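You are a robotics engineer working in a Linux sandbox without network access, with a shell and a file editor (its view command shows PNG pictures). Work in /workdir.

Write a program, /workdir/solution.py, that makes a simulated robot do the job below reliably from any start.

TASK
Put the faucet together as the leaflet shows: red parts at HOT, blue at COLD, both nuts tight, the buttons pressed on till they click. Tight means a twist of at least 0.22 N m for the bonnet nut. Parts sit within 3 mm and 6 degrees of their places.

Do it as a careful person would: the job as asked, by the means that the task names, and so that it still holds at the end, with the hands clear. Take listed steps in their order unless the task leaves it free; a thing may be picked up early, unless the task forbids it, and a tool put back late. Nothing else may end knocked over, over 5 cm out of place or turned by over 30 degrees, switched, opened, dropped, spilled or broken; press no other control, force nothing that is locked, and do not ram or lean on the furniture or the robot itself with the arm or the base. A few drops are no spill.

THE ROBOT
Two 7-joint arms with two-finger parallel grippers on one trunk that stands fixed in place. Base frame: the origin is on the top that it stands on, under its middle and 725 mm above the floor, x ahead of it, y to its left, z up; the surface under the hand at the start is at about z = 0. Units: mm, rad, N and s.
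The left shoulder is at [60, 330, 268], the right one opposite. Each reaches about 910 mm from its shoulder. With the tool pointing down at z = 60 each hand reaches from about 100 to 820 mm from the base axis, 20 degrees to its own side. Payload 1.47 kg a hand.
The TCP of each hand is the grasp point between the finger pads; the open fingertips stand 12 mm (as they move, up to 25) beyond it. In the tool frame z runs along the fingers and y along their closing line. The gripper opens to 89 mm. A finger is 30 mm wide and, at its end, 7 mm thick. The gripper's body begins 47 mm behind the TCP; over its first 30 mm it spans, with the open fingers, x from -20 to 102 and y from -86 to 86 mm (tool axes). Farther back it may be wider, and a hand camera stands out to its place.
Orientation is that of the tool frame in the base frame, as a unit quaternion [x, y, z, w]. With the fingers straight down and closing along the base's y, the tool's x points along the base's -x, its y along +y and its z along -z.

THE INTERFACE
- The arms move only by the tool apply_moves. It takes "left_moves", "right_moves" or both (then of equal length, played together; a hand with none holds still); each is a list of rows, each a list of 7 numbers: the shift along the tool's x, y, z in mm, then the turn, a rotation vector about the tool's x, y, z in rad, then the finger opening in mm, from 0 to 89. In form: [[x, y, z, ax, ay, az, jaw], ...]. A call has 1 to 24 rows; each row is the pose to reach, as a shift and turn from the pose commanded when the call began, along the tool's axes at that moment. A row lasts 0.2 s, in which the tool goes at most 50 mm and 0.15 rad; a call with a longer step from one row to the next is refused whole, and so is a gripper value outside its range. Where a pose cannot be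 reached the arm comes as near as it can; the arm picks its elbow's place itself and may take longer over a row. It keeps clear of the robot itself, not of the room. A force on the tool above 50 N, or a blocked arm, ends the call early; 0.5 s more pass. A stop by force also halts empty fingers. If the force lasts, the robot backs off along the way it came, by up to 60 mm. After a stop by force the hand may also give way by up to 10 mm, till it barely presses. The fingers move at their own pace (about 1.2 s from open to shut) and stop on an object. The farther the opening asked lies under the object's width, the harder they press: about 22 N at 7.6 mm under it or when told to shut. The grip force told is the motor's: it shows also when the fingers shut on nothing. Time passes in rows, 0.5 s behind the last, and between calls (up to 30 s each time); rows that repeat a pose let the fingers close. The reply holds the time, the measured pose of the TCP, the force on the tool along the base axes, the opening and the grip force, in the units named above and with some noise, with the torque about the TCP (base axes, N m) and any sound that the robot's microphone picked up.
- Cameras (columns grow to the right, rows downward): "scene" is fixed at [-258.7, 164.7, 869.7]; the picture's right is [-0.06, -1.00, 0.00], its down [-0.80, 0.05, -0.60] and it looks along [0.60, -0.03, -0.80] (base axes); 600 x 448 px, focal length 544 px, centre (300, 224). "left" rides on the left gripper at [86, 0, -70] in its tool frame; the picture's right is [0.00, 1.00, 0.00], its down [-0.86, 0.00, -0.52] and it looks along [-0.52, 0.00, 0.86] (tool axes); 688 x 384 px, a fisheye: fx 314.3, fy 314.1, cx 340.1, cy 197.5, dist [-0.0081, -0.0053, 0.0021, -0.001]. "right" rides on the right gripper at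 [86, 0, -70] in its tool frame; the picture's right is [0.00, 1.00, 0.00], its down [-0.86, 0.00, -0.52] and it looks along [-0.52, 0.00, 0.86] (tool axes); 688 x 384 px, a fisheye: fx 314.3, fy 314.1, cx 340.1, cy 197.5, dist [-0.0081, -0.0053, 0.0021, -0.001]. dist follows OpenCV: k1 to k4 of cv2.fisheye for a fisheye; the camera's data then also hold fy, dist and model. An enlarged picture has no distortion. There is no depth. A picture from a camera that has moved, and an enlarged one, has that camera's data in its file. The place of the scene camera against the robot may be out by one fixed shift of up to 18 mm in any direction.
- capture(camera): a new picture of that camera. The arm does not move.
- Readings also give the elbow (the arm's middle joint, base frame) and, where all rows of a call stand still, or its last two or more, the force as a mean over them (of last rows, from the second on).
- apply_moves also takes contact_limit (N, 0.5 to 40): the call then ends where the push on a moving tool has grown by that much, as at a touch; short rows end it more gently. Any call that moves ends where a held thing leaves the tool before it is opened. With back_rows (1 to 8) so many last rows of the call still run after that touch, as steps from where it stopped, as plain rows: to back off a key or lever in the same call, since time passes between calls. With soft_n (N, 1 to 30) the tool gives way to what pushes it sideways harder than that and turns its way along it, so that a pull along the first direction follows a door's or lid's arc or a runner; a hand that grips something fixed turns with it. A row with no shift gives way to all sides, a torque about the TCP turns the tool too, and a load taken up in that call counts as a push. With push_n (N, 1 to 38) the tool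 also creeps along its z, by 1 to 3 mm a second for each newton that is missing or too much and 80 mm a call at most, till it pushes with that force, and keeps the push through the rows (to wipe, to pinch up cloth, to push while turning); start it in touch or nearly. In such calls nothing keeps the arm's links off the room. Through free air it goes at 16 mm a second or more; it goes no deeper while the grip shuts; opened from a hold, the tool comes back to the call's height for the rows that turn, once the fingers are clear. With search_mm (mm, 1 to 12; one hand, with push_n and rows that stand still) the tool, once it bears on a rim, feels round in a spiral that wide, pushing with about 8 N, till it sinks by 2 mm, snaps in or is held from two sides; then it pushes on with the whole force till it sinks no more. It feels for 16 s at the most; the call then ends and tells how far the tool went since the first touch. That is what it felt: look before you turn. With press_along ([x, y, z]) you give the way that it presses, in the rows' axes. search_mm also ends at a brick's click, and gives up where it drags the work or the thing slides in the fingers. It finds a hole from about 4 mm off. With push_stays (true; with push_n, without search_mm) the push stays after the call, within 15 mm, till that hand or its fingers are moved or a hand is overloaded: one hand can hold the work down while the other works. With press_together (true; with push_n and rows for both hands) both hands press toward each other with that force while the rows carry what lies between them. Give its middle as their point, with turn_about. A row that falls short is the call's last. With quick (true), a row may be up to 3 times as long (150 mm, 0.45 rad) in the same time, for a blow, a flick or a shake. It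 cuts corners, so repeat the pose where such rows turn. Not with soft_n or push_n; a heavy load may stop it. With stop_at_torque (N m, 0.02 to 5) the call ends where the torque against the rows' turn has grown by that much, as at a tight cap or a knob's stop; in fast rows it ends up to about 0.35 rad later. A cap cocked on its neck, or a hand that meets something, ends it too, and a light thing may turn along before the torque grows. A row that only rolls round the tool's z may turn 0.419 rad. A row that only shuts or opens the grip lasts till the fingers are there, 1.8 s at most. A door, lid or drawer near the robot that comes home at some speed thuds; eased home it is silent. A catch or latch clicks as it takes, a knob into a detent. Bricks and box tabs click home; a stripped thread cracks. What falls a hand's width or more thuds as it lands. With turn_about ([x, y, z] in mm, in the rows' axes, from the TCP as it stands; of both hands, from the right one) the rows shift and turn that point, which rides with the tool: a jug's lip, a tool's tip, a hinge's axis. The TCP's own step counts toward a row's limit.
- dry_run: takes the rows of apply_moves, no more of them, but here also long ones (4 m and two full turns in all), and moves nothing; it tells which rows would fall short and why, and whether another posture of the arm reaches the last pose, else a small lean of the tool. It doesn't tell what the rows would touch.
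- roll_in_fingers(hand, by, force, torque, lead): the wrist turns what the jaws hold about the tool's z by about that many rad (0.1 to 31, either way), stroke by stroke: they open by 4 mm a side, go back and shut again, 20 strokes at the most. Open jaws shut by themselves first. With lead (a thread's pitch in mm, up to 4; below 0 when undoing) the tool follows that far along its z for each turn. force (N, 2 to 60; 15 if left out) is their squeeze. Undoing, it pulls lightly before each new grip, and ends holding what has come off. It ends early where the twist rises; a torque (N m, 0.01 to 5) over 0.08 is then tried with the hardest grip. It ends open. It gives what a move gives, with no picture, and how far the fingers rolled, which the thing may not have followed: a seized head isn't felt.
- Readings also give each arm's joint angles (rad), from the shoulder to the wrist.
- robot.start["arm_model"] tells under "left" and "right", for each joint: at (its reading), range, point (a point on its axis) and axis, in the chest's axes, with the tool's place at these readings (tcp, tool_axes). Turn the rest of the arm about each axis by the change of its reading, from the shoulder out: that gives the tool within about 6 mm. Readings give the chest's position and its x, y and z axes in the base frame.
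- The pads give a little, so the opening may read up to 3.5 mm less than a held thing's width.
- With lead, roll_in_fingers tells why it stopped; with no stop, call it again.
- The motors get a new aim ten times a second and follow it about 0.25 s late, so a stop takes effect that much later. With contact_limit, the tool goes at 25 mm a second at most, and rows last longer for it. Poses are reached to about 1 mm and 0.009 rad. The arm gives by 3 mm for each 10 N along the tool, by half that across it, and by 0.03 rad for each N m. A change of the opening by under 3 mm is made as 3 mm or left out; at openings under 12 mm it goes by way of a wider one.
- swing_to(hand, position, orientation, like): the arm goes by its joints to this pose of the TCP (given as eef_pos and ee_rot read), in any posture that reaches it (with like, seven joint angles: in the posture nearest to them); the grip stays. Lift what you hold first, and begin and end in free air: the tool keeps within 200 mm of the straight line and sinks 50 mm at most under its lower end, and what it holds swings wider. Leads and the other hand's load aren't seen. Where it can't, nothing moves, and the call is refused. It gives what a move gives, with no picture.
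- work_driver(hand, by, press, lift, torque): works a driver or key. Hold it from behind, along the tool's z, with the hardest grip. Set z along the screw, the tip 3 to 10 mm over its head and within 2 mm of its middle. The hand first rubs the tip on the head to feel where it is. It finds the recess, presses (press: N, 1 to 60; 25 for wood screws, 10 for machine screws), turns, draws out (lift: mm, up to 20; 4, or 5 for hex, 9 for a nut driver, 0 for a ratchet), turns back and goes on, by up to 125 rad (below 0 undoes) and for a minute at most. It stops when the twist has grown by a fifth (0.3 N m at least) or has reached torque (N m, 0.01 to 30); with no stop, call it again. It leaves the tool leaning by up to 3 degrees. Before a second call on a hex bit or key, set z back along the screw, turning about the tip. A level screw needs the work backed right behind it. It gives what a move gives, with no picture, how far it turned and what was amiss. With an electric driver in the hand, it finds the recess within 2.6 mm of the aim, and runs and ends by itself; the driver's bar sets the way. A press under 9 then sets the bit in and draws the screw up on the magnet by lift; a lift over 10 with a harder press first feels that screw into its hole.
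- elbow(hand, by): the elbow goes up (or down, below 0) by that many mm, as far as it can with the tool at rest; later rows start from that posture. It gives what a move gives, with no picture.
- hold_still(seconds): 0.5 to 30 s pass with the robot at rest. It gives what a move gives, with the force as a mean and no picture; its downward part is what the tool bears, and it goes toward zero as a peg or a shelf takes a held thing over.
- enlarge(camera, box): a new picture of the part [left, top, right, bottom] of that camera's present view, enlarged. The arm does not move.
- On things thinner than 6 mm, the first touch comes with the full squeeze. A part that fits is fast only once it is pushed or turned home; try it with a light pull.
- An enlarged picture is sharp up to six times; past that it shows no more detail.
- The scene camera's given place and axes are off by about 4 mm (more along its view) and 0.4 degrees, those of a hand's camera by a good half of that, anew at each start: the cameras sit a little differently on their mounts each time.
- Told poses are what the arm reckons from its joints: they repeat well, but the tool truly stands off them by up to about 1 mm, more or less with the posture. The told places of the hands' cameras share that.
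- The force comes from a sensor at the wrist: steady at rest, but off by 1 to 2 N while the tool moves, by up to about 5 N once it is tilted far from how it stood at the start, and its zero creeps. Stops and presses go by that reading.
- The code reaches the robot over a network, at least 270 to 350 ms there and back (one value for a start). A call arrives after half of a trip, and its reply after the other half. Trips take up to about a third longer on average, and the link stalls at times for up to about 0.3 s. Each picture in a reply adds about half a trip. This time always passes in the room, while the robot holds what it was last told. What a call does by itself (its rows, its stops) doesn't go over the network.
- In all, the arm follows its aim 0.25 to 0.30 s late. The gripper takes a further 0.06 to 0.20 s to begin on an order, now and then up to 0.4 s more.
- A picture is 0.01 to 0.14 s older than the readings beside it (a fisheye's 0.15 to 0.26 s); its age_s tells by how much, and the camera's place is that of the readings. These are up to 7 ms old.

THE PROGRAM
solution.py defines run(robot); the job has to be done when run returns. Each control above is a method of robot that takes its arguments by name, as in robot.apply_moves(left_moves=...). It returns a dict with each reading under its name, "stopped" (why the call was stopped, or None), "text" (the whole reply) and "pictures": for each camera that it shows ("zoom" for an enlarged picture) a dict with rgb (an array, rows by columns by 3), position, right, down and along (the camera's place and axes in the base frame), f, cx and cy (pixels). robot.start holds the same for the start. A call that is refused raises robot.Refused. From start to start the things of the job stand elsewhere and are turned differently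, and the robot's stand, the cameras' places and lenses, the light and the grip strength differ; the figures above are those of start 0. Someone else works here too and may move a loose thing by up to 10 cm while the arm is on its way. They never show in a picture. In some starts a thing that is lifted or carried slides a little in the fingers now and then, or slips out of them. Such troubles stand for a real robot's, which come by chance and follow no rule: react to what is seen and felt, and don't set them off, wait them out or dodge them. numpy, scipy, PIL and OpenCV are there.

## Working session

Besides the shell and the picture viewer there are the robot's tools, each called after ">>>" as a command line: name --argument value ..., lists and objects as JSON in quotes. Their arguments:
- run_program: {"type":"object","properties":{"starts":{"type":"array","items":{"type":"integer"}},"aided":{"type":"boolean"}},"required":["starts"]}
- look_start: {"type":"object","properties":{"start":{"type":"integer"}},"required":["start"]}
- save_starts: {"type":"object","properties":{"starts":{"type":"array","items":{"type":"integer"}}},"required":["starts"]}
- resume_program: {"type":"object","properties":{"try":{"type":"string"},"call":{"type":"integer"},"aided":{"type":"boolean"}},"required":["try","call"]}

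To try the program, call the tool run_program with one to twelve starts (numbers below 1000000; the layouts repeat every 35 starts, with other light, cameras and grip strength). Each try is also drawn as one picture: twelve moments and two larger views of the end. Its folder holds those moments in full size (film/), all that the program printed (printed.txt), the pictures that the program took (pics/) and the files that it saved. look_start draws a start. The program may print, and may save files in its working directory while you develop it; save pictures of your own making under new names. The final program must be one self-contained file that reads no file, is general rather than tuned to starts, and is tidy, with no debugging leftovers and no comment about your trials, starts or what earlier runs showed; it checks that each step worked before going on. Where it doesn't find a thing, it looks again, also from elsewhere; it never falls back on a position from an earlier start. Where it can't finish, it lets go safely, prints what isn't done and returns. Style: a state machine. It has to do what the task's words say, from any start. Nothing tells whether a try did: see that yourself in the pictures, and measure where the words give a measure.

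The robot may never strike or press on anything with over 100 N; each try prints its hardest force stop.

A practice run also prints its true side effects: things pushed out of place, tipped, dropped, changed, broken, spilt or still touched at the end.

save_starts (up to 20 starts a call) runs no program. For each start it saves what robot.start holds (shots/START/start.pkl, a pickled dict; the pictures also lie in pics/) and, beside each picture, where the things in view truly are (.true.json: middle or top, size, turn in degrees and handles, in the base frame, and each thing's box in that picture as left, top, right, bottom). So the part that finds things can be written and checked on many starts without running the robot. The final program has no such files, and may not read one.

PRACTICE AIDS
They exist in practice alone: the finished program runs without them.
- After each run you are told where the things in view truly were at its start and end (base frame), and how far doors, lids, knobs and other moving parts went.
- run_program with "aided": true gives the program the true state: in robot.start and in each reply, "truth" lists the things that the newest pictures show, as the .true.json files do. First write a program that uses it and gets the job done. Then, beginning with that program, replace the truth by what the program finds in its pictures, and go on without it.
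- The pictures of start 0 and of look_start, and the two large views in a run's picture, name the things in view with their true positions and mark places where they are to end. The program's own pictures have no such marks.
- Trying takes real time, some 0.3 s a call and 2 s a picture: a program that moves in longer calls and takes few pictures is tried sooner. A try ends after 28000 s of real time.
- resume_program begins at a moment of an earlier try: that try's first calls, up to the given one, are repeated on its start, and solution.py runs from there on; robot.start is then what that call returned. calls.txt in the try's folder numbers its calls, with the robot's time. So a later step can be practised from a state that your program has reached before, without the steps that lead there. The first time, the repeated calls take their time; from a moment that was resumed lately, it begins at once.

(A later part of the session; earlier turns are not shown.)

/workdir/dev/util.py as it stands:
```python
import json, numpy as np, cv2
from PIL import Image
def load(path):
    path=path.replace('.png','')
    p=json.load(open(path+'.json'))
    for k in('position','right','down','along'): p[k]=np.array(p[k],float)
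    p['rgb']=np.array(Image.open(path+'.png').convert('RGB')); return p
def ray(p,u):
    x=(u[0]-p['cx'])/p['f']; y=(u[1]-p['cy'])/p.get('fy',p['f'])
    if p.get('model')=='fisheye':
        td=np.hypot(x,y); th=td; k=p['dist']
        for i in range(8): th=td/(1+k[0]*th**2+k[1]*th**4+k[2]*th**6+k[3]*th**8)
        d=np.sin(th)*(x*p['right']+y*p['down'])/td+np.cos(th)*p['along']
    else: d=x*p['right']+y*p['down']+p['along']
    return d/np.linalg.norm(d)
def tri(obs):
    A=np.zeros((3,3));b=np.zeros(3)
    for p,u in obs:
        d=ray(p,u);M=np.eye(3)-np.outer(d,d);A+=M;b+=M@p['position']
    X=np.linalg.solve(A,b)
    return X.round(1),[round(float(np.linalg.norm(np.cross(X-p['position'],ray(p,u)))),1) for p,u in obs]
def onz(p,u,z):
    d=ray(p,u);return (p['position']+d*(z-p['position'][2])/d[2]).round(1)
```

```bash
cd /workdir/dev; cat p3_survey.py p5_parts.py
```

```text
# --------------------------------------------------------------------------
# Finding things in wide pictures
# --------------------------------------------------------------------------

CELL = 4.0
GRID_X, GRID_Y = np.arange(-160.0, 1000.0, CELL), np.arange(-760.0, 760.0, CELL)


class Colours:
    """Masks of the job's colours in a view, judged against the grey of the table top."""

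    def __init__(self, view, grey=None):
        self.view = view
        rgb = cv2.GaussianBlur(view.rgb.astype(np.float32), (0, 0), 0.6)
        self.grey = table_grey(rgb[::4, ::4]) if grey is None else grey
        tone = self.grey.mean()
        cast = (self.grey - tone) * np.minimum(1, rgb.mean(-1, keepdims=True) / tone)
        self.level = np.maximum(rgb - cast, 0) / tone
        self.hue, self.chroma, self.value = cv2.split(cv2.cvtColor(self.level, cv2.COLOR_RGB2HSV))
        hue, chroma, value = self.hue, self.chroma, self.value
        self.red = ((hue < 14) | (hue > 335)) & (chroma > 0.42) & (value > 0.4)
        self.blue = (hue > 200) & (hue < 250) & (chroma > 0.42) & (value > 0.4)
        self.brass = (hue > 20) & (hue < 70) & (value > 0.45) & (
            (chroma > 0.55) | ((chroma > 0.25) & (hue > 45) & (value > 2)))
        self.white = (chroma < 0.25) & (value > 1.55)
        self.wood = (hue > 20) & (hue < 60) & (chroma > 0.2) & (value > 1.3)
        self.light = value > 1.55
        self.table = (chroma < 0.3) & (value < 1.55)
        self.seen = cv2.erode(cv2.dilate((value > 0.42).astype(np.uint8), np.ones((9, 9))), np.ones((17, 17))) > 0


def table_grey(rgb):
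    pixels = rgb.reshape(-1, 3).astype(np.float32)
    top, low = pixels.max(1), pixels.min(1)
    plain = pixels[(low > 24) & (top < 150) & (top - low < 0.3 * top)]
    return np.median(plain, 0).astype(np.float32) if len(plain) > 50 else np.full(3, 85, np.float32)


def plan_view(looks, mask, z, blend=np.nanmean):
    """A map of the level z: in how many of the views a mask holds there; nan where none sees."""
    points = np.dstack([*np.meshgrid(GRID_X, GRID_Y, indexing="ij"), np.full((len(GRID_X), len(GRID_Y)), z)])
    layers = []
    for look in looks:
        pixels = look.view.project(points)
        layer = sample(mask(look).astype(np.float32), pixels)
        layer[~(look.view.shows(pixels) & (sample(look.seen.astype(np.uint8), pixels) > 0))] = np.nan
        layers.append(layer)
    layers = np.array(layers)
    unseen = np.isnan(layers).all(0)
    layers[:, unseen] = 0
    return np.where(unseen, np.nan, blend(layers, axis=0))


def best_placing(terms, yaws, extent, allowed=None):
    """The score, place and yaw at which a pattern suits the maps best.

    Each term is (map, zone, weight); zone(x, y) tells which points of the thing's
    own frame belong to it."""
    steps = np.arange(-int(extent / CELL), int(extent / CELL) + 1) * CELL
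    dx, dy = np.meshgrid(steps, steps, indexing="ij")
    maps = [np.nan_to_num(chart, nan=0.4).astype(np.float32) for chart, _, _ in terms]
    best = (-np.inf, None, None)
    for yaw in yaws:
        x, y = dx * math.cos(yaw) + dy * math.sin(yaw), dy * math.cos(yaw) - dx * math.sin(yaw)
        score = 0.0
        for chart, (_, zone, weight) in zip(maps, terms):
            kernel = zone(x, y).astype(np.float32)
            score = score + weight * cv2.filter2D(chart, -1, kernel / kernel.sum(), borderType=cv2.BORDER_CONSTANT)
        if allowed is not None:
            score = np.where(allowed, score, -np.inf)
        i, j = np.unravel_index(np.argmax(score), score.shape)
        if score[i, j] > best[0]:
            best = (float(score[i, j]), np.array([GRID_X[i], GRID_Y[j], 0.0]), yaw)
    return best


def find_placing(terms, yaws, extent, allowed=None):
    step = yaws[1] - yaws[0]
    _, _, yaw = best_placing(terms, yaws, extent, allowed)
    score, place, yaw = best_placing(terms, yaw + step * np.linspace(-0.75, 0.75, 7), extent, allowed)
    return score, Frame(place, yaw)


def within(x, y, half, middle=(0.0, 0.0), grow=0.0):
    return (np.abs(x - middle[0]) < half[0] + grow) & (np.abs(y - middle[1]) < half[1] + grow)


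def near(point, radius):
    return np.hypot(GRID_X[:, None] - point[0], GRID_Y[None, :] - point[1]) < radius


def find_faucet(looks):
    """The faucet's frame and the side (1 or -1, along its y) that is labelled HOT."""
    light = plan_view(looks, lambda c: c.light, BOARD_TOP)
    labels = {colour: plan_view(looks, mask, BOARD_TOP) for colour, mask in (
        ("red", lambda c: c.light & (c.level[..., 0] > 1.2 * c.level[..., 1]) & ((c.hue < 20) | (c.hue > 320))),
        ("blue", lambda c: c.level[..., 2] > 1.08 * c.level[..., 0]))}
    seats = plan_view(looks, lambda c: c.brass, SEAT_TOP)

    def board(x, y, grow):
        return within(x, y, BOARD_HALF, BOARD_MIDDLE, grow)

    score, frame = find_placing([
        (light, lambda x, y: board(x, y, 0) & ~board(x, y, -16), 1.0),
        (light, lambda x, y: board(x, y, 16) & ~board(x, y, 0), -1.0),
        (light, lambda x, y: board(x, y, 0), 0.5),
        (seats, lambda x, y: np.abs(np.hypot(x, np.abs(y) - SEAT_OFFSET) - 13) < 4, 0.5),
    ], around(45), 175)
    if score < 1.0:
        return None
    evidence = 0.0
    for side in (1, -1):
        x, y = frame.local_grid()
        zone = within(x, y, LABEL_HALF, (LABEL_AHEAD, side * SEAT_OFFSET))
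        evidence += side * np.nansum((labels["red"] - labels["blue"])[zone])
    return frame, 1 if evidence > 0 else -1


def find_block(looks, allowed):
    light = plan_view(looks, lambda c: c.light, BLOCK_TOP)
    wood = plan_view(looks, lambda c: c.wood, BLOCK_TOP, np.nanmax)

    def block(x, y, grow):
        return within(x, y, BLOCK_HALF, grow=grow)

    score, frame = find_placing([
        (wood, lambda x, y: block(x, y, 0), 0.3),
        (light, lambda x, y: block(x, y, 0), 0.5),
        (light, lambda x, y: block(x, y, 0) & ~block(x, y, -12), 0.5),
        (light, lambda x, y: block(x, y, 14) & ~block(x, y, 0), -1.0),
        (light, lambda x, y: np.hypot(np.abs(x) - BLOCK_HOLE[0], y - BLOCK_HOLE[1]) < 9, -0.3),
    ], around(45), 110, allowed)
    return frame if score > 0.6 else None


def find_leaflet(looks, faucet):
    """The frame of the leaflet's stand; its x points the way that the page faces."""
    light = plan_view(looks, lambda c: ~c.table, 0.0, np.nanmin)
    depth, half = LEAFLET_HALF

    def front(x, y, grow):
        return within(x, y, (depth / 2, half), (depth / 2, 0), grow)

    x, y = faucet.local_grid()
    score, frame = find_placing([
        (light, lambda x, y: front(x, y, 0) & (x > depth - 20), 1.0),
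        (light, lambda x, y: front(x, y, 16) & (x > depth) & (np.abs(y) < half), -1.0),
        (light, lambda x, y: front(x, y, 0) & (np.abs(y) > half - 24), 0.5),
        (light, lambda x, y: front(x, y, 24) & (np.abs(y) > half), -0.5),
    ], faucet.yaw + np.radians(np.arange(-48, 49, 6)), 270, (x < -100) & (np.hypot(x, y) < 520))
    return frame if score > 0.6 else None


# --------------------------------------------------------------------------
# The parts' shapes. A part's frame has its origin in the middle of its foot and z along its axis.
# --------------------------------------------------------------------------

def lathe(*profile, sides=28):
    """Points of a convex body of revolution, from (radius, z) pairs."""
    return np.vstack([circle(radius, z, around(sides)) for radius, z in profile])


def cuboid(low, high):
    return np.array([[x, y, z] for x in (low[0], high[0]) for y in (low[1], high[1])
                     for z in (low[2], high[2])], float)


def square(half, z):
    return circle(half * math.sqrt(2), z, around(4) + QUARTER / 2)


def handle_arms():
    level = turn([0.0, QUARTER, 0.0])
    pieces = (lathe((4.3, 9), (4.3, 18), sides=12),
              lathe((4.3, 18), (6.3, 22), (6.3, 25), (5.0, 27.3), (2.5, 28), sides=12))
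    return [("white", (piece @ level.T + 17.0 * UP) @ spin(yaw).T) for yaw in around(4) for piece in pieces]


class Shape:
    """Convex pieces as (colour, points), and flat faces as (colour, points, 1 or -1 for the side that shows).

    Rests are the ways in which it can lie, as (tilt, turn about its own axis); period is the
    turn after which it looks the same, 0 if it is round."""

    def __init__(self, pieces, faces=(), rests=(), period=0.0):
        self.pieces, self.faces, self.period = pieces, faces, period
        self.rests = [(0.0, 0.0)] + [tuple(np.radians(rest)) for rest in rests]
        self.points = np.vstack([points for _, points in pieces])
        self.height = self.points[:, 2].max()
        self.radius = np.hypot(self.points[:, 0], self.points[:, 1]).max()
        self.middle = self.height / 2 * UP
        self.size = np.linalg.norm(self.points - self.middle, axis=1).max()

    def resting(self, axes, place):
        """Its pose with these axes and its middle over the place, on the level of that place."""
        offset = axes @ self.middle
        return Pose(place - at_height(offset, (self.points @ axes[2]).min()), axes)


ROD_PIECES = [("metal", lathe((2.0, 0), (2.0, 64), sides=12)),
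       ("metal", lathe((2.5, 63), (6.0, 66), (7.0, 70), (7.0, 74), (6.0, 78), (4.0, 80)))]
SHAPES = {
    "cartridge": Shape(
        [("white", lathe((9.0, 0), (10.0, 1), (10.0, 20.5))),
         ("white", lathe((10.0, 20.5), (10.0, 24))),
         ("paint", cuboid((-3, 10, 20.5), (3, 13.7, 24))),
         ("paint", cuboid((-3, -13.7, 20.5), (3, -10, 24))),
         ("paint", lathe((14.0, 24), (14.0, 27.5))),
         ("paint", lathe((9.5, 27.5), (9.5, 39), (8.5, 40))),
         ("brass", np.vstack([square(4, 40), square(4, 67.5), square(3, 68.7)]))],
        [("brass", square(3, 68.7), 1)],
        [(102, 0), (102, 90), (81, 0), (81, 90)], math.pi),
    "nut": Shape(
        [("brass", lathe((19.3, 0), (19.5, 11.5), (19.0, 14.3)))],
        [("brass", lathe((18.5, 14.5)), 1), ("hole", lathe((10.4, 14.5)), 1), ("any", lathe((16.0, 0)), -1)],
        [(180, 0), (90, 0)]),
    "handle": Shape(
        [("white", lathe((12.0, 0), (12.0, 23), (11.2, 24)))] + handle_arms(),
        [("hole", square(4.3, 24), 1), ("hole", square(4.3, 0), -1)],
        [(180, 0), (51, 45)], QUARTER),
    "button": Shape(
        [("paint", lathe((9.5, 0), (9.5, 9.5), (7.5, 12)))],
        [("any", lathe((5.5, 12)), 1)],
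        [(180, 0), (90, 0)]),
    "rod": Shape(ROD_PIECES, rests=[(86, 0)]),
    "rod in sleeve": Shape([("brass", lathe((6.0, 19), (6.0, 35)))] + [("metal", lathe((2.0, 35), (2.0, 64)))] + ROD_PIECES[1:]),
}


# --------------------------------------------------------------------------
# Fitting a shape to an enlarged picture: first by its areas of colour, then by its edges
# --------------------------------------------------------------------------

def fill_hull(canvas, pixels, value):
    hull = cv2.convexHull(np.round(np.clip(pixels, -2000, 4000) * 16).astype(np.int32))
    cv2.fillConvexPoly(canvas, hull, value, cv2.LINE_8, 4)


def render(shape, pose, view):
    """The pieces and faces that show, from far to near, and a picture of their numbers (from 1)."""
    eye = pose.local(view.position)

    def depth(piece):
        middle = piece[1].mean(0)
        return round(abs(middle[2] - eye[2]), 1), np.linalg.norm(middle - eye)

    layers = sorted(shape.pieces, key=depth, reverse=True)
    layers += [(colour, points) for colour, points, side in shape.faces if side * (eye[2] - points[0, 2]) > 0]
    canvas = np.zeros(view.rgb.shape[:2], np.uint8)
    for number, (_, points) in enumerate(layers, 1):
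        fill_hull(canvas, view.project(pose.world(points)), number)
    return layers, canvas


def ramp(values, middle, width):
    return np.clip((values - middle) / width, -1, 1)


def evidence(view, paint, hidden):
    """For each colour of the shapes, how much each pixel speaks for it (1) or against it (-1)."""
    colours = Colours(view, table_grey(view.rgb[~hidden]))
    red, green, blue = cv2.split(colours.level)
    value = colours.value
    warmth = (red - blue) / (red + 0.15)
    glare = np.minimum(ramp(value, 2.4, 0.4), ramp(green - blue, 0.2 * value, 0.1))
    white = np.minimum(np.maximum(ramp(value, 1.3, 0.3), -0.6), -ramp(colours.chroma, 0.33, 0.1))
    brass = np.maximum(np.minimum(ramp(warmth, 0.42, 0.12), ramp(green - blue, 0.2 * (red - blue), 0.05)), glare)
    tint = (red - 1.3 * np.maximum(green, blue)) / (red + 0.15) if paint == "red" else (
        (blue - 0.5 * (red + green)) / (blue + 0.15) - 0.1)
    maps = {"white": white, "brass": brass, "paint": ramp(tint, 0.15, 0.1), "hole": -0.5 * np.maximum(white, brass),
            "metal": 0.5 * ramp(np.abs(np.log(value + 0.05)), 0.3, 0.15), "any": np.full_like(value, 0.3)}
    return {name: np.where(hidden & (value < 0.5), 0, chart).astype(np.float32) for name, chart in maps.items()}


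def match_areas(shape, pose, view, maps, normal, reach):
    """The best score and pose when the part slides by up to reach in the plane with that normal."""
    middle = pose.world(shape.middle)
    layers, canvas = render(shape, pose, view)
    left, top, width, height = cv2.boundingRect(canvas)
    if width == 0:
        return -np.inf, pose
    names = np.array([""] + [colour for colour, _ in layers])[canvas[top:top + height, left:left + width]]
    pad = max(1, int(reach * view.scale(middle)))
    score = 0.0
    for colour in {colour for colour, _ in layers}:
        area = np.pad(maps[colour], pad)[top:top + height + 2 * pad, left:left + width + 2 * pad]
        score = score + cv2.matchTemplate(area, (names == colour).astype(np.float32), cv2.TM_CCORR)
    row, column = np.unravel_index(np.argmax(score), score.shape)
    ray = view.rays(view.project(middle) + [column - pad, row - pad])
    found = view.position + ray * ((middle - view.position) @ normal) / (ray @ normal)
    return score[row, column] / view.scale(middle) ** 2, pose.moved(found - middle)


def area_quality(shape, pose, view, maps):
    """How well the colours fill the part's outline, and whether they end there (both at most 1)."""
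    layers, canvas = render(shape, pose, view)
    names = np.array([""] + [colour for colour, _ in layers])[canvas]
    colours = {colour for colour, _ in shape.pieces}
    inside = np.concatenate([maps[colour][names == colour] for colour in colours])
    gap = cv2.distanceTransform((canvas == 0).astype(np.uint8), cv2.DIST_L2, 3) / view.scale(pose.origin)
    around_it = np.max([maps[colour] for colour in colours], 0)[(gap > 1.5) & (gap < 5)]
    if not len(inside) or not len(around_it):
        return -1.0, -1.0
    return inside.sum() / (np.abs(inside).sum() + 0.1 * len(inside)), 1 - 2 * np.mean(around_it > 0.3)


def outline(shape, pose, view):
    """Points on the part's visible edges, with the edges' outward normals in the picture."""
    layers, canvas = render(shape, pose, view)
    names = np.array([""] + [colour for colour, _ in layers])
    spacing = max(3.0, 0.7 * view.scale(pose.origin))
    found, normals = [], []
    for number, (colour, points) in enumerate(layers, 1):
        world = pose.world(points)
        pixels = view.project(world)
        corners = cv2.convexHull(pixels.astype(np.float32), returnPoints=False).ravel()
        ring = np.append(corners, corners[0])
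        length = np.append(0, np.cumsum(np.linalg.norm(np.diff(pixels[ring], axis=0), axis=1)))
        marks = np.arange(spacing / 2, length[-1], spacing)
        if colour == "any" and points[0, 2] > 0 or not len(marks):
            continue
        side = np.searchsorted(length, marks) - 1
        share = ((marks - length[side]) / (length[side + 1] - length[side]))[:, None]
        spots = world[ring[side]] * (1 - share) + world[ring[side + 1]] * share
        outward = unit((pixels[ring[side + 1]] - pixels[ring[side]])[:, ::-1] * [1, -1])
        at = view.project(spots)
        within_it, beyond = (canvas[tuple(np.clip(np.round(at + step * outward), 0, view.size - 1).astype(int).T[::-1])]
                             for step in (-2, 2))
        shows = view.shows(at, 8) & (within_it == number) & (beyond < number)
        if number <= len(shape.pieces):
            shows &= names[beyond] != colour
        found.append(spots[shows])
        normals.append(outward[shows])
    return np.vstack(found), np.vstack(normals)


def match_edges(shape, pose, view, freedoms, visible=None, span=2.0):
    """The pose at which the part's edges lie on the picture's, and the share of them that do.

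    Each freedom is (shift, turn about the part's middle) of the size that is to be expected."""
    image = np.log(cv2.GaussianBlur(view.rgb.astype(np.float32), (0, 0), 1.2) + 14)
    freedoms = np.array(freedoms, float)
    total, support = np.zeros(len(freedoms)), 0.0
    for reach in (span, 0.5 * span, 0.8):
        points, normals = outline(shape, pose, view)
        if visible is not None:
            keep = visible(points)
            points, normals = points[keep], normals[keep]
        if len(points) < 20:
            return pose, 0.0
        middle = pose.world(shape.middle)
        scale, pixels = view.scale(middle), view.project(points)
        steps = np.arange(-reach - 0.2, reach + 0.21, 0.1)
        profile = sample(image, pixels[:, None] + normals[:, None] * steps[:, None] * scale)
        slope = np.linalg.norm(profile[:, 4:] - profile[:, :-4], axis=2)
        peaks = np.where(slope >= ndimage.maximum_filter1d(slope, 5, axis=1), slope, 0)
        peaks[:, [0, -1]] = 0
        strength = np.clip(peaks - 0.06, 0, 0.5)
        motion = np.column_stack([
            np.sum((view.project(points + 0.01 * (free[:3] + np.cross(free[3:], points - middle))) - pixels) * normals, 1)
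            for free in freedoms]) / (0.01 * scale)
        change = np.zeros(len(freedoms))
        for blur in np.geomspace(0.6 * reach, 0.25, 14):
            pull = strength * np.exp(-0.5 * ((steps[2:-2] - (motion @ change)[:, None]) / blur) ** 2)
            weight = pull.sum(1)
            target = pull @ steps[2:-2] / (weight + 1e-9)
            trust = weight / (weight + 0.08)
            change = np.linalg.solve(motion.T @ (motion * trust[:, None]) + np.eye(len(freedoms)),
                                     motion.T @ (trust * target) - total)
        total += change
        step = change @ freedoms
        pose, support = pose.turned(step[3:], middle).moved(step[:3]), float(np.mean(weight > 0.03))
    return pose, support


class Match:
    """A shape's place in a picture, with how well its colours, its surroundings and its edges agree."""

    def __init__(self, shape, pose, support, view, maps):
        self.pose, self.support = pose, support
        self.filled, self.alone = area_quality(shape, pose, view, maps)
        self.score = self.filled + self.support + 0.5 * self.alone

    def credible(self, shape):
        return self.support > 0.3 and self.filled > 0.2 and (self.alone > 0 or shape.height == 80)

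    def __str__(self):  #dev
        return "[%s tilt %.0f yaw %.1f sup %.2f fill %.2f alone %.2f]" % (self.pose.origin.round(1), math.degrees(self.pose.tilt()), math.degrees(bearing(self.pose.axes[:, 0])), self.support, self.filled, self.alone)  #dev


def freedom(shift=(0, 0, 0), rotation=(0, 0, 0)):
    return np.concatenate([shift, rotation])


def shrunk(view, paint, hidden):
    small = view.reduced(4)
    return small, evidence(small, paint, cv2.resize(hidden, tuple(small.size.tolist())) > 0)


def fit_resting(shape, paint, view, hidden, place, rests, reach):
    """The best match of a part that rests near the place, on the level of that place."""
    small, maps = shrunk(view, paint, hidden)
    matches = []
    for tilt, roll in rests:
        span = shape.period if math.sin(tilt) < 0.01 else 2 * math.pi
        yaws = np.arange(0, span + 1e-6, math.radians(15))[:-1] if span else [0.0]
        lying = turn([0.0, tilt, 0.0]) @ spin(roll)
        trials = [match_areas(shape, shape.resting(spin(yaw) @ lying, place), small, maps, UP, reach) for yaw in yaws]
        pose = max(trials, key=lambda trial: trial[0])[1]
        trials = [match_areas(shape, pose.turned(change * UP, pose.world(shape.middle)), small, maps, UP, 4)
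                  for change in (np.radians([-10, -5, 0, 5, 10]) if span else [0.0])]
        matches.append((*max(trials, key=lambda trial: trial[0]), bool(span)))
    best = max(area for area, _, _ in matches)
    results = []
    for area, pose, turns in matches:
        if area >= best - 0.25 * abs(best):
            free = [freedom((2, 0, 0)), freedom((0, 2, 0)), freedom(rotation=(0, 0, 0.2 * turns))]
            pose, support = match_edges(shape, pose, view, free, lambda points: sample(hidden, view.project(points)) == 0)
            results.append(Match(shape, pose, support, small, maps))
    return max(results, key=lambda match: match.score)


def fit_held(shape, paint, view, hidden, tool, width, expected):
    """The match of a part in the fingers, and whether it has slid from the expected pose."""
    small, maps = shrunk(view, paint, hidden)
    across, closing, along = tool.axes.T

    def visible(points):
        return (np.abs(tool.local(points)[:, 1]) < width / 2 - 0.5) | (sample(hidden, view.project(points)) == 0)

    def refine(pose, free, span):
        free = free + [freedom(0.3 * closing), freedom(rotation=0.05 * bool(shape.period) * pose.axes[:, 2])]
        return Match(shape, *match_edges(shape, pose, view, free, visible, span), small, maps)

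    steady = refine(expected, [freedom(0.5 * across), freedom(0.1 * along)], 1.2)
    middle = expected.world(shape.middle)
    trials = [match_areas(shape, expected.turned(tilt * closing, middle).moved(depth * along), small, maps, along, 12)
              for tilt in np.radians(np.arange(-30, 31, 5)) for depth in np.arange(-6, 13, 3)]
    trials.sort(key=lambda trial: -trial[0])
    free = [freedom(3 * across), freedom(3 * along), freedom(rotation=0.1 * closing)]
    slid = max((refine(pose, free, 2.0) for pose in [steady.pose] + [pose for _, pose in trials[:3]]),
               key=lambda match: match.score)
    note("held", "steady", steady, tool.local(steady.pose.origin) - tool.local(expected.origin), "slid", slid, tool.local(slid.pose.origin) - tool.local(expected.origin), np.degrees(rotvec(slid.pose.axes @ expected.axes.T) @ tool.axes))  #dev
    return (slid, True) if slid.score > steady.score + 0.2 else (steady, False)


def fit_placed(shape, paint, view, hidden, expected):
    """The match of a part that is thought to sit at its place, or somewhat above it."""
    small, maps = shrunk(view, paint, hidden)
    free = [freedom((0.2, 0, 0)), freedom((0, 0.2, 0)), freedom((0, 0, 2)),
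            freedom(rotation=(0, 0, 0.1 * bool(shape.period)))]
    return max((Match(shape, *match_edges(shape, expected.moved(rise * UP), view, free), small, maps)
                for rise in (0, 3.5, 7)), key=lambda match: match.score)


LETTERS = {
    "red": lambda right, up: (np.abs(right) < 4) & (np.abs(up) < 4.8) & ((np.abs(right) > 2) | (np.abs(up) < 0.9)),
    "blue": lambda right, up: (np.abs(np.hypot(right * 1.1, up) - 4) < 1) & ((right < 0) | (np.abs(up) > 1.7)),
}


def read_letter(view, top, paint):
    """The yaw from which the letter on a button's top reads upright, or None if it shows no letter."""
    x, y = np.meshgrid(*[np.arange(-6.5, 6.6, 0.25)] * 2)
    x, y = x[np.hypot(x, y) < 6.5], y[np.hypot(x, y) < 6.5]
    rgb = sample(view.rgb.astype(np.float32), view.project(top + np.column_stack([x, y, 0 * x])))
    pale = rgb.min(1) / (rgb.max(1) + 8)
    yaws = around(180)
    fits = [np.corrcoef(pale, LETTERS[paint](y * math.cos(yaw) - x * math.sin(yaw),
                                              -x * math.cos(yaw) - y * math.sin(yaw)))[0, 1] for yaw in yaws]
    note("letter", paint, max(fits), np.degrees(yaws[np.argmax(fits)]))  #dev
    return yaws[np.argmax(fits)] if max(fits) > 0.5 else None


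def find_bore(view, guess, yaw):
    """The middle of a seat's dark opening near the guess, or None."""
    rgb = cv2.GaussianBlur(view.rgb.astype(np.float32), (0, 0), 1.0)
    glow = np.sqrt(np.maximum(rgb[..., 0] - 0.5 * rgb[..., 2], 0) + 6)
    angles = around(90)
    spokes = circle(1.0, 0.0, yaw + angles[np.abs(np.sin(angles)) > 0.4])
    steps = np.arange(-11, 11.1, 0.5)
    middles = guess + np.dstack([*np.meshgrid(steps, steps), np.zeros((len(steps), len(steps)))]).reshape(-1, 3)
    inner, outer = (sample(glow, view.project(middles[:, None] + r * spokes)) for r in (SEAT_BORE - 1, SEAT_BORE + 1))
    middle = middles[np.argmax(np.minimum(outer - inner, 4).mean(1))]
    radii = SEAT_BORE + np.arange(-1.5, 1.51, 0.1)
    for _ in range(2):
        slope = np.gradient(sample(glow, view.project(middle + spokes[:, None] * radii[:, None])), axis=1)
        peak = np.maximum(slope - 0.6 * slope.max(1, keepdims=True), 0) + 1e-9
        edge = peak @ radii / peak.sum(1)
        fit = least_squares(lambda p: spokes[:, :2] @ p[:2] + p[2] - edge, [0, 0, SEAT_BORE], loss="cauchy", f_scale=0.1)
        middle = middle + [fit.x[0], fit.x[1], 0]
    note("bore", fit.x[2], np.mean(np.abs(fit.fun) < 0.3))  #dev
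    return middle if np.mean(np.abs(fit.fun) < 0.3) > 0.55 and abs(fit.x[2] - SEAT_BORE) < 0.8 else None
```

```bash
cd /workdir/dev; cat p6_room.py p7_arm.py
```

```text
# --------------------------------------------------------------------------
# What stands in the way, and the room that the hand needs
# --------------------------------------------------------------------------

class Solid:
    """An upright box with rounded corners; its +x face may lean back by that many mm."""

    def __init__(self, frame, middle, half, top, rounding=0.0, bottom=-1000.0, lean=0.0):
        self.frame = Frame(frame.world([*middle, 0.0]), frame.yaw)
        self.half, self.top, self.rounding, self.bottom, self.lean = half, top, rounding, bottom, lean

    def corners(self):
        rim = np.clip(circle(math.sqrt(2), 0.0, around(32))[:, :2], -1, 1) * self.half
        rim = rim + circle(self.rounding, 0.0, around(32))[:, :2]
        upper = np.column_stack([np.minimum(rim[:, 0], self.half[0] + self.rounding - self.lean), rim[:, 1]])
        return self.frame.world(np.vstack([np.column_stack([ring, np.full(32, z)])
                                           for ring, z in ((rim, max(self.bottom, 0.0)), (upper, self.top))]))


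def column(place, radius, top, bottom=-1000.0):
    return Solid(Frame(at_height(place, 0), 0), (0, 0), (0, 0), top, radius, bottom)


class Room:
    def __init__(self, solids):
        self.solids = solids
        self.table = np.array([[*s.frame.origin[:2], math.cos(s.frame.yaw), math.sin(s.frame.yaw), *s.half,
                                s.rounding, s.top, s.bottom, s.lean / s.top] for s in solids], np.float32).T

    def distances(self, points):
        """From each point to the nearest solid; below 0 inside one."""
        middle_x, middle_y, cos, sin, half_x, half_y, rounding, top, bottom, lean = self.table
        x, y, z = np.asarray(points, np.float32).T[:, :, None]
        x, y = (x - middle_x) * cos + (y - middle_y) * sin, (y - middle_y) * cos - (x - middle_x) * sin
        out_x, out_y = np.maximum((x + lean * z - half_x) / np.hypot(1, lean), -x - half_x), np.abs(y) - half_y
        level = beyond(out_x, out_y) - rounding
        return beyond(level, np.maximum(z - top, bottom - z)).min(1)

    def shade(self, view):
        """The pixels of a view that the solids cover."""
        canvas = np.zeros(view.rgb.shape[:2], np.uint8)
        for solid in self.solids:
            corners = solid.corners()
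            corners = corners[unit(corners - view.position) @ view.axes[:, 2] > 0.05]
            if len(corners) > 2:
                fill_hull(canvas, view.project(corners), 1)
        return canvas > 0


def beyond(a, b):
    return np.hypot(np.maximum(a, 0), np.maximum(b, 0)) + np.minimum(np.maximum(a, b), 0)


BASE = Frame((0, 0, 0), 0)
TRUNK = [column((0, 0), 52, 66), column((0, 0), 20, 800), Solid(BASE, (-14, 0), (98, 30), 103, bottom=78)]


def faucet_solids(faucet):
    solids = [Solid(faucet, (0, 0), (27, 81), 53), column(faucet.world([ROD_BEHIND, 0, 0]), 7.5, TUBE_TOP + 1)]
    solids += [Solid(faucet, (middle, 0), (half, 4), top, 6.5, bottom) for middle, half, top, bottom in (
        (4, 4, 97, 0), (23, 3, 106, 70), (48, 11, 115, 84), (86, 16, 124, 85))]
    for side in (1, -1):
        seat = faucet.world([0, side * SEAT_OFFSET, 0])
        solids += [column(seat, 21, 70), column(seat, 16, SEAT_TOP + 1)]
    return solids


def lattice(low, high, step):
    """Points on the faces of a box."""
    points = np.stack(np.meshgrid(*[np.linspace(a, b, math.ceil((b - a) / step) + 1) for a, b in zip(low, high)]), -1)
    points = points.reshape(-1, 3)
    return points[np.any((points == low) | (points == high), axis=1)]


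HAND_BODY = np.vstack([
    lattice((-20, -52, -100), (27, 52, -47), 18), lattice((-34, -55, -160), (34, 55, -100), 34),
    lattice((-54, -22, -122), (-29, 22, -82), 22), lattice((45, -24, -115), (109, 24, -50), 17),
    lathe((48, -160), (48, -210), (48, -260), sides=10)])
LINK_RADIUS = 58.0


def tip_depth(width):
    """How far the fingertips stand beyond the TCP."""
    return float(np.interp(width, (0, 8, 20, 38, 60, 89), (24.3, 24.9, 25.1, 24.2, 20.9, 12.3)))


def finger_pieces(width):
    """Both fingers as convex pieces in the tool's frame."""
    inner, tip = width / 2, tip_depth(width)
    knuckle = np.array([0.0, np.interp(width, (20, 46, 89), (61, 72, 86)), -np.interp(width, (20, 46, 89), (47, 54, 72))])
    pivot = np.array([0.0, inner + 22, tip - 42])
    link = np.vstack([np.linspace(pivot, knuckle, 5) + [x, 0, 0] for x in (-10, 10)] + [cuboid((-10, inner + 7, -47), (10, 30 + inner, -47))])
    pieces = [lattice((-15, inner, tip - 50), (15, inner + 7, tip), 10),
              lattice((-10, inner + 7, tip - 45), (10, inner + 15, tip - 9), 12), link]
    return pieces + [piece * [1, -1, 1] for piece in pieces]


@functools.lru_cache(maxsize=64)
def hand_points(width):
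    return np.vstack(finger_pieces(width) + [HAND_BODY])


# --------------------------------------------------------------------------
# An arm with its gripper and camera
# --------------------------------------------------------------------------

class Setback(Exception):
    """A step went otherwise than planned."""


class Dropped(Setback):
    """The part has left the fingers."""


class Arm:
    def __init__(self, robot, name, sign):
        self.robot, self.name, self.sign = robot, name, sign
        self.chain = Chain(robot.start["arm_model"][name], np.array(robot.start["chest position"], float), sign)
        self.held = self.in_hand = self.held_width = self.faucet = None
        self.parked = False
        self.heard = ""
        self.read(robot.start)
        self.aim, self.jaw = self.tool, self.width
        self.lens = robot.start["pictures"][name]
        self.mount = self.tool.inverse().carrying(Pose(self.lens["position"], camera_axes(self.lens)))
        self.mount_error = np.zeros(6)

    def read(self, reply):
        self.tool = Pose(reply[f"{self.name}_eef_pos"], Rotation.from_quat(reply[f"{self.name}_ee_rot"]).as_matrix())
        self.joints = np.array(reply[f"{self.name}_joint angles"], float)
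        self.width = float(reply[f"{self.name}_width"])
        self.heard += " ".join(line for line in reply.get("text", "").splitlines() if line.startswith("heard"))
        log_reply(self, reply)  #dev

    def arrive(self, reply, goal):
        """Takes in the reply to a move; tells whether the tool got there."""
        self.read(reply)
        self.parked = False
        there = not reply["stopped"] and goal is not None and np.linalg.norm(self.tool.origin - goal.origin) < 4 and (
            np.linalg.norm(rotvec(goal.axes.T @ self.tool.axes)) < 0.05)
        self.aim = goal if there else self.tool
        if self.held and self.jaw == 0 and self.width < 0.6 * self.held_width:
            raise Dropped(f"the {self.held} left the fingers")
        return there

    def swing(self, goal, joints):
        note("swing", self.name, goal.origin, np.degrees([yaw_of(goal.axes), math.pi - goal.tilt()]))  #dev
        reply = self.robot.swing_to(hand=self.name, position=goal.origin.tolist(), like=joints.tolist(),
                                    orientation=Rotation.from_matrix(goal.axes).as_quat().tolist())
        if not self.arrive(reply, goal):
            raise Setback(f"the {self.name} arm's swing ended short: {reply['stopped']}")

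    def rows(self, poses):
        back = self.aim.inverse()
        return [[*step.origin.tolist(), *rotvec(step.axes).tolist(), float(self.jaw)]
                for step in map(back.carrying, poses)]

    def follow(self, poses, **options):
        """Goes through the poses; tells whether it reached the last."""
        while poses:
            part, poses = poses[:24], poses[24:]
            note("move", self.name, part[-1].origin, self.jaw, options)  #dev
            reply = self.robot.apply_moves(**{f"{self.name}_moves": self.rows(part)}, **options)
            if not self.arrive(reply, None if "push_n" in options else part[-1]):
                return False
        return True

    def way(self, goal, step=30.0, start=None):
        """Poses along the straight line to the goal."""
        start = start or self.aim
        shift, rotation = goal.origin - start.origin, rotvec(goal.axes @ start.axes.T)
        count = max(1, math.ceil(max(np.linalg.norm(shift) / step, np.linalg.norm(rotation) / 0.12)))
        return [start.turned(rotation * k / count, start.origin).moved(shift * k / count) for k in range(1, count + 1)]

    def go(self, goal, step=30.0, **options):
        return self.follow(self.way(goal, step), **options)

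    def grip(self, jaw):
        if jaw == 0 or abs(jaw - self.width) >= 3:
            self.jaw = jaw
            self.follow([self.aim])

    def push(self, force, rows=3, **options):
        """Presses straight down."""
        if self.aim.axes[2, 2] > -0.99:
            options["press_along"] = (-self.aim.axes[2]).tolist()
        self.follow([self.aim] * rows, push_n=force, **options)

    def screw(self, by, torque):
        """Turns what lies between the jaws along its thread; tells how far it went and whether the twist rose."""
        reply = self.robot.roll_in_fingers(hand=self.name, by=by, force=20, torque=torque, lead=math.copysign(THREAD_LEAD, by))
        self.held = None
        self.arrive(reply, None)
        self.jaw = self.width
        rolled = re.search(r"fingers rolled: (-?[\d.]+)", reply["text"])
        return float(rolled.group(1)) if rolled else 0.0, "twist" in (reply["stopped"] or "")

    def posture(self, goal):
        return self.chain.posture(goal.origin, goal.axes)

    def links(self, joints):
        """The middles of balls that fill the arm, and the tool's pose."""
        points, _, tcp, axes = self.chain.forward(joints)
        balls = [np.linspace(points[a], points[b], count) for a, b, count in ((1, 2, 4), (3, 4, 8))]
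        return np.vstack(balls)[1:], Pose(tcp, axes)

    def clearance(self, room, joints, width, load=None):
        """The least gap between the room's solids and the arm, the hand or the points of its load."""
        balls, tool = self.links(joints)
        points = hand_points(round(width))
        gaps = room.distances(np.vstack([balls, tool.world(points if load is None else np.vstack([points, load]))]))
        return min(gaps[:len(balls)].min() - LINK_RADIUS, gaps[len(balls):].min())

    def solids(self):
        balls, tool = self.links(self.joints)
        balls = np.vstack([self.chain.shoulder, balls, tool.world([[0, 0, -z] for z in (20, 100, 200)] + [[60, 0, -90]])])
        return [column(ball, LINK_RADIUS, ball[2] + LINK_RADIUS, ball[2] - LINK_RADIUS) for ball in balls]

    def foot(self):
        return column(self.chain.shoulder, 66, 250)

    def view(self, picture):
        return corrected_view(picture, self.tool.axes, self.mount_error)

    def capture(self):
        return self.view(self.robot.capture(camera=self.name)["pictures"][self.name])

    def enlarge(self, point, half):
        """A picture of the surroundings of a point."""
        camera = self.tool.carrying(self.mount)
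        wide = View(self.lens, camera.origin, camera.axes)
        reach = int(np.clip(half * wide.scale(point), 24, 190))
        x, y = np.clip(wide.project(point), reach, wide.size - reach).astype(int).tolist()
        picture = self.robot.enlarge(camera=self.name, box=[x - reach, y - reach, x + reach, y + reach])["pictures"]["zoom"]
        log_zoom(self, picture, point)  #dev
        return picture

    def zoom(self, point, half):
        """An enlarged view, and the mask of the fingers in it."""
        view = self.view(self.enlarge(point, half))
        return view, self.fingers_in(view)

    def fingers_in(self, view):
        canvas = np.zeros(view.rgb.shape[:2], np.uint8)
        for piece in finger_pieces(self.width):
            fill_hull(canvas, view.project(self.tool.world(piece)), 1)
        return cv2.dilate(canvas, np.ones((7, 7)))


def corrected_view(picture, tool_axes, error):
    """The view of a camera that sits off its told place by a shift and a turn in the tool's axes."""
    return View(picture, picture["position"] + tool_axes @ error[:3], turn(tool_axes @ error[3:6]) @ camera_axes(picture))


def calibrate(sightings, faucet):
    """The camera's mounting error and the faucet's frame that suit the sightings of the seats, or None."""
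    def misses(values):
        frame = Frame([*values[6:8], 0.0], values[8])
        found = []
        for picture, tool_axes, side, pixel in sightings:
            view, seat = corrected_view(picture, tool_axes, values), frame.world([0, side * SEAT_OFFSET, SEAT_TOP])
            found.extend((view.project(seat) - pixel) / view.scale(seat) / 0.2)
        return np.concatenate([found, values[:3] / 2.5, values[3:6] / 0.005])

    fit = least_squares(misses, [0] * 6 + [*faucet.origin[:2], faucet.yaw], loss="soft_l1",
                        x_scale=[1] * 3 + [0.005] * 3 + [1, 1, 0.01])
    note("calibrate", fit.x[:3], fit.x[3:6] * 1000, fit.x[6:8], np.degrees(fit.x[8]), 0.2 * fit.fun[:-6])  #dev
    agreeing = np.sum(np.linalg.norm(fit.fun[:-6].reshape(-1, 2), axis=1) < 3)
    return (fit.x[:6], Frame([*fit.x[6:8], 0.0], fit.x[8])) if agreeing >= 7 else None
```

```bash
cd /workdir/dev; cat p8_bench.py; cat devlog.py build.py lib.py
```

```text
# --------------------------------------------------------------------------
# What is known of the bench
# --------------------------------------------------------------------------

class Kind:
    """How a kind of part is gripped, and the heights of its foot on the way to its place.

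    grip and floor are heights on the part: the pads' middle, and the lowest place for the fingertips.
    It enters at entry, comes to rest at rest and ends at home, turned by one of spins against the faucet."""

    def __init__(self, name, count, grip, floor, entry, rest, home, spins):
        self.name, self.shape, self.count, self.grip, self.floor = name, SHAPES[name], count, grip, floor
        self.entry, self.rest, self.home, self.spins = entry, rest, home, spins
        self.gripped = self.shape.points if name == "handle" else self.shape.pieces[-1][1]


STEM_TOP = 125.0
CARTRIDGE = Kind("cartridge", 2, 60, 42, SEAT_TOP, 56.2, 56.2, (QUARTER, -QUARTER))
NUT = Kind("nut", 2, 7, 2, STEM_TOP, 76.8, 72.0, around(4))
HANDLE = Kind("handle", 2, 17, 2, STEM_TOP, 96.0, 96.0, around(4))
BUTTON = Kind("button", 2, 6, 2, STEM_TOP, 120.8, 120.0, around(24))
ROD = Kind("rod", 1, 76, 45, TUBE_TOP, 56.0, 56.0, around(12))
KINDS = (CARTRIDGE, NUT, HANDLE, BUTTON, ROD)


class Part:
    def __init__(self, kind, paint, pose, level=0.0, sleeved=False):
        self.kind, self.paint, self.pose, self.level = kind, paint, pose, level
        self.looks = SHAPES["rod in sleeve"] if sleeved else kind.shape
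        self.lettered = False

    def __str__(self):
        return f"{self.paint or ''} {self.kind.name}".strip()

    def middle(self):
        return self.pose.world(self.kind.shape.middle)

    def upright(self):
        return self.pose.tilt() < 0.2

    def solids(self, margin):
        pieces = [self.pose.world(points) for _, points in self.kind.shape.pieces]
        return [column(p.mean(0), np.linalg.norm((p - p.mean(0))[:, :2], axis=1).max() + margin, p[:, 2].max() + 1)
                for p in ([np.vstack(pieces)] if self.kind is HANDLE else pieces[-3:])]


class Step:
    """One part to be put in place, on the HOT or COLD side or (the rod) between them."""

    def __init__(self, kind, side, label):
        self.kind, self.side, self.label = kind, side, label
        self.paint = {"HOT": "red", "COLD": "blue"}[label] if kind in (CARTRIDGE, BUTTON) else None
        self.setbacks, self.shunned = 0, []

    def __str__(self):
        return f"{self.paint or ''} {self.kind.name} at {self.label}".strip()

    def place(self, faucet, z):
        return faucet.world([0 if self.side else ROD_BEHIND, self.side * SEAT_OFFSET, z])

    def takes(self, part):
        return part.kind is self.kind and part.paint == self.paint


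class Bench:
    def __init__(self, faucet, leaflet, block, looks):
        self.faucet, self.leaflet, self.block = faucet, leaflet, block
        self.loose, self.placed = [], []
        self.rod_in_sleeve = True
        self.back = faucet.local(leaflet.world([[-LEAFLET_HALF[0], side * LEAFLET_HALF[1], 0] for side in (1, -1)]))[:, 0].min()
        self.points = np.dstack([*np.meshgrid(GRID_X, GRID_Y, indexing="ij"), np.zeros((len(GRID_X), len(GRID_Y)))])
        table = plan_view(looks, lambda look: look.table, 0.0, np.nanmax)
        gaps = Room(self.furniture() + self.wall()).distances(self.points.reshape(-1, 3)).reshape(table.shape)
        self.bare = (table > 0.5) & (gaps > 0)
        self.strange = ndimage.binary_opening((table < 0.5) & (gaps > 15), iterations=7)
        self.unseen = self.open_ground()

    def open_ground(self):
        return (self.faucet.local_grid()[0] > self.back) & (GRID_X[:, None] > -60)

    def board(self):
        return Solid(self.faucet, BOARD_MIDDLE, np.add(BOARD_HALF, 1), BOARD_TOP)

    def wooden(self):
        return [self.board(), Solid(self.block, (0, 0), np.add(BLOCK_HALF, 4), BLOCK_TOP)]

    def stand(self):
        return Solid(self.leaflet, (0, 0), np.add(LEAFLET_HALF, 12), LEAFLET_TOP + 10, lean=LEAFLET_LEAN)

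    def wall(self):
        return [Solid(self.faucet, (self.back - 1000, 0), (1000, 3000), 3000)]

    def furniture(self):
        return TRUNK + self.wooden() + [self.stand()] + faucet_solids(self.faucet)

    def solids(self):
        sleeve = [column(self.block.world([*BLOCK_ROD, 0]), 12, 41)]
        return self.furniture() + self.wall() + sleeve + [solid for part in self.placed for solid in part.solids(0.5)]

    def levels(self, view, pixel):
        """The places at which a thing at this pixel may lie: on the table, the board or the block."""
        tops = [Room([solid]) for solid in self.wooden()]
        places = [at_height(view.on_level(pixel, level + 10), level) for level in (0.0, BOARD_TOP, BLOCK_TOP)]
        found = [place for place, top in zip(places[1:], tops) if top.distances([place - 5 * UP])[0] < 0]
        return found + [places[0]] * bool(Room(self.wooden()).distances([places[0]])[0] > -15)

    def lacks(self):
        return [kind for kind in KINDS if sum(part.kind is kind for part in self.loose + self.placed) < kind.count]

    def crowding(self, points):
        """The share of the points that lie low over things of unknown height."""
        cells = np.clip((points[:, :2] - [GRID_X[0], GRID_Y[0]]) / CELL, 0, np.subtract(self.strange.shape, 1)).astype(int)
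        return np.mean(self.strange[cells[:, 0], cells[:, 1]] & (points[:, 2] < 200))

    def free_places(self, room, shoulder, hint):
        """Bare spots of the table within easy reach, the roomiest and nearest to the hint first."""
        spots = self.points[::5, ::5][ndimage.binary_erosion(self.bare, iterations=12)[::5, ::5]]
        gaps = np.minimum(room.distances(spots + 5 * UP), room.distances(spots + 90 * UP))
        cost = 0.5 * np.linalg.norm(spots[:, :2] - hint[:2], axis=1) + 5 * np.maximum(110 - gaps, 0)
        cost += 3 * np.maximum(np.abs(np.linalg.norm(spots[:, :2] - shoulder[:2], axis=1) - 460) - 110, 0)
        places = []
        for spot in spots[np.argsort(cost)]:
            if len(places) < 8 and all(apart(spot, place) > 70 for place in places):
                places.append(spot)
        return places

    def spot(self, look, feet):
        """Pixels of blobs that may be loose parts, each with the (kind, paint) that it could be."""
        view = look.view
        never = Room(TRUNK + feet + [self.stand()]).shade(view)
        faucet = Room(faucet_solids(self.faucet) + [s for part in self.placed for s in part.solids(3)] + [
            Solid(self.faucet, (LABEL_AHEAD, side * SEAT_OFFSET), np.add(LABEL_HALF, 4), BOARD_TOP, bottom=BOARD_TOP)
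            for side in (1, -1)] + [column(self.block.world([*BLOCK_ROD, 0]), 16, 85, BLOCK_TOP)]).shade(view)
        wood = cv2.dilate(Room(self.wooden()).shade(view).astype(np.uint8), np.ones((5, 5))) > 0
        calm = cv2.medianBlur(np.clip(80 * look.value, 0, 255).astype(np.uint8), 31) / 80
        odd = (np.abs(look.value - calm) > 0.3 * calm) & look.seen & ~wood
        classes = [(look.red, 50, [(CARTRIDGE, "red"), (BUTTON, "red")]),
                   (look.blue, 50, [(CARTRIDGE, "blue"), (BUTTON, "blue")]),
                   (look.brass, 200, [(NUT, None)]),
                   (look.white & ~wood, 200, [(HANDLE, None), (NUT, None)])]
        if not self.rod_in_sleeve:
            classes.append((odd, 40, [(ROD, None)]))
        blobs = []
        for mask, least, kinds in classes:
            mask = cv2.morphologyEx((mask & ~never & ~faucet).astype(np.uint8), cv2.MORPH_CLOSE, np.ones((5, 5)))
            count, _, stats, pixels = cv2.connectedComponentsWithStats(mask)
            for (_, _, width, height, area), pixel in zip(stats[1:], pixels[1:]):
                place = view.on_level(pixel, 10.0)
                scale = view.scale(place)
                if (least < area / scale ** 2 < 2400 and max(width, height) / scale < 100 and view.shows(pixel, 8)
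                        and view.rays(pixel)[2] < -0.55 and self.faucet.local(place)[0] > self.back):
                    blobs.append((pixel, kinds))
        pixels = view.project(self.points)
        shown = sample((look.seen & ~never & ~faucet & ~wood).astype(np.uint8), pixels) > 0
        self.unseen &= ~(shown & view.shows(pixels, 20) & (unit(self.points - view.position)[..., 2] < -0.65))
        return blobs

    def knows(self, view, pixel):
        for part in self.loose:
            ends = view.project(part.pose.world(np.linspace(0, part.kind.shape.height, 6)[:, None] * UP))
            if np.linalg.norm(ends - pixel, axis=1).min() < (part.kind.shape.radius + 7) * view.scale(part.pose.origin):
                return True
        return False

    def next_sight(self, hint, spread):
        """The middle of the likeliest ground that hasn't been seen, or None."""
        weight = np.exp(-np.sum((self.points[..., :2] - hint[:2]) ** 2, -1) / spread ** 2) + 0.01 * near(self.faucet.origin, 600)
        gain = ndimage.gaussian_filter(self.unseen * weight, 15) * self.unseen
        if gain.max() < 0.002:
            return None
        place = self.points[np.unravel_index(np.argmax(gain), gain.shape)]
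        self.unseen &= ~near(place, 40)
        return place


import pickle, os, time
np.set_printoptions(precision=2, suppress=True, linewidth=220)
_LOG = {"file": None, "t": 0.0, "zooms": [], "job": None, "n": 0}
def note(*a):
    if _LOG["file"] is None: _LOG["file"] = open(os.environ.get("DEVLOG", "log.txt"), "w")
    f = lambda x: "%.2f" % x if isinstance(x, (float, np.floating)) else str(x)
    _LOG["file"].write("%6.1f " % _LOG["t"] + " ".join(map(f, a)) + "\n"); _LOG["file"].flush()
def log_start(job): _LOG["job"] = job
def log_reply(arm, r):
    _LOG["t"] = r.get("time_s", _LOG["t"]); n = arm.name
    std = ("time_s", "left_", "right_", "chest", "stopped")
    extra = [l for l in r.get("text", "").split("\n") if l and not l.startswith(std)][:4]
    note("   ->", arm.tool.origin, "yaw %.1f" % math.degrees(yaw_of(arm.tool.axes)), "w", arm.width, "f", r[n + "_wrist_force"], "Tz", r[n + "_torque"][2], "q3", arm.joints[2], (r.get("stopped") or "")[:160], [e[:150] for e in extra] or "")
def log_zoom(arm, pic, point):
    _LOG["n"] += 1
    note("zoom", _LOG["n"], arm.name, np.asarray(point))
    _LOG["zooms"].append(dict(n=_LOG["n"], arm=arm.name, tool=(arm.tool.origin, arm.tool.axes), width=arm.width, err=arm.mount_error, point=np.asarray(point),
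        held=arm.held and (arm.held.kind.name, arm.held.paint, arm.in_hand.origin, arm.in_hand.axes), position=np.array(pic["position"])))
    pickle.dump(_LOG["zooms"], open("zooms.pkl", "wb"))
def log_truth(arm, part, expected):
    if "truth" not in arm.robot.start: return
    mid = expected.world(part.kind.shape.middle)
    T = arm.robot.capture(camera=arm.name).get("truth", [])
    note("TRUTH expected", mid, "yaw %.1f" % math.degrees(bearing(expected.axes[:, 0])), [(t["name"], t["centre"], t["yaw"], t["tilt"]) for t in T if apart(t["centre"], mid) < 25])
import glob,sys,re
src=''.join(open(f).read() for f in sorted(glob.glob('/workdir/dev/p[0-9]_*.py')))
if sys.argv[1:2]==['final']:
    src=''.join(l for l in src.splitlines(True) if not l.rstrip().endswith('#dev'))
    src=re.sub(r'\n{4,}','\n\n\n',src).rstrip()+'\n'
else:
    src+='\n\n'+open('/workdir/dev/devlog.py').read()
    for extra in sys.argv[2:]: src+='\n\n'+open(extra).read()
open('/workdir/solution.py','w').write(src); compile(src,'solution.py','exec'); print(len(src.splitlines()),'lines')
import glob,pickle,json,sys,os
from util import load
for _f in sorted(glob.glob('/workdir/dev/p[0-9]_*.py')): exec(compile(open(_f).read(),_f,'exec'))
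from PIL import Image
os.environ.setdefault('DEVLOG','/tmp/devlog.txt'); exec(open('/workdir/dev/devlog.py').read())
np.set_printoptions(precision=2,suppress=True,linewidth=200)
def truth(k):
    T={}
    for c in ['scene','left','right']:
        for t in json.load(open(f'/workdir/shots/{k}/pics/000_{c}.true.json'))['things']: T[(t['name'],tuple(t['centre']))]=t
    return list(T.values())
def save(name,im): Image.fromarray(im).save('/workdir/pics/'+name+'.png')
def tile(ims,cols):
    h=max(i.shape[0] for i in ims);w=max(i.shape[1] for i in ims)
    S=np.zeros((h*((len(ims)+cols-1)//cols),w*cols,3),np.uint8)
    for i,m in enumerate(ims):
        if m.ndim==2: m=np.dstack([m]*3)
        S[i//cols*h:i//cols*h+m.shape[0],i%cols*w:i%cols*w+m.shape[1]]=m
    return S
def survey_views(k):
    d=(glob.glob(f'/workdir/runs/006_start{k}')+glob.glob(f'/workdir/runs/007_start{k}'))[0]
    s=pickle.load(open(f'/workdir/shots/{k}/start.pkl','rb'))
    return [View(s['pictures'][c]) for c in('left','right')]+[View(load(sorted(glob.glob(d+f'/pics/*_{c}.png'))[-1])) for c in('left','right')]
def corrected(v,p):
    w=View.__new__(View); w.__dict__=dict(v.__dict__); p=np.array(p); w.position=v.position+v.axes@p[:3]; w.axes=v.axes@turn(p[3:6]); return w
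def draw(v,im,P,col=(0,255,0),closed=True):
    cv2.polylines(im,[np.round(v.project(P)*16).astype(np.int32)],closed,col,1,cv2.LINE_AA,4)
CAL0=[2.08,-1.26,-0.66,0,np.radians(.09),0]; F0=Frame([376.08,48.54,0],np.radians(135.1))
CAL19=[-1.1989, 1.807, 2.8013, 0.0063, -0.0028, -0.001]; F19=Frame([375.3,49.74,0],2.3557)
def outl(im,lab,col=(0,255,0)):
    e=(lab!=np.roll(lab,1,0))|(lab!=np.roll(lab,1,1)); im=im.copy(); im[e]=col; return im
def crop(im,u,h):
    x,y=int(u[0]),int(u[1]); p=cv2.copyMakeBorder(im,h,h,h,h,cv2.BORDER_CONSTANT); return p[y:y+2*h,x:x+2*h]
def gam(im,g=.7): return (255*(im/255.)**g).astype(np.uint8)

def show_fit(v,shape,pose,txt='',h=None,size=400,g=.7):
    im=gam(v.rgb,g).copy(); P,N=outline(shape,pose,v)
    for u in v.project(P): cv2.circle(im,(int(round(u[0]*16)),int(round(u[1]*16))),12,(0,255,0),-1,cv2.LINE_AA,4)
    c=pose.world(shape.middle); h=h or int(v.scale(c)*(shape.size+6))
    im=cv2.resize(crop(im,np.clip(v.project(c),0,v.size-1),h),(size,size),interpolation=cv2.INTER_AREA if 2*h>size else cv2.INTER_CUBIC)
    for i,t in enumerate(txt.split('\n')): cv2.putText(im,t,(3,13+14*i),0,.42,(255,255,0),1,cv2.LINE_AA)
    return im
```

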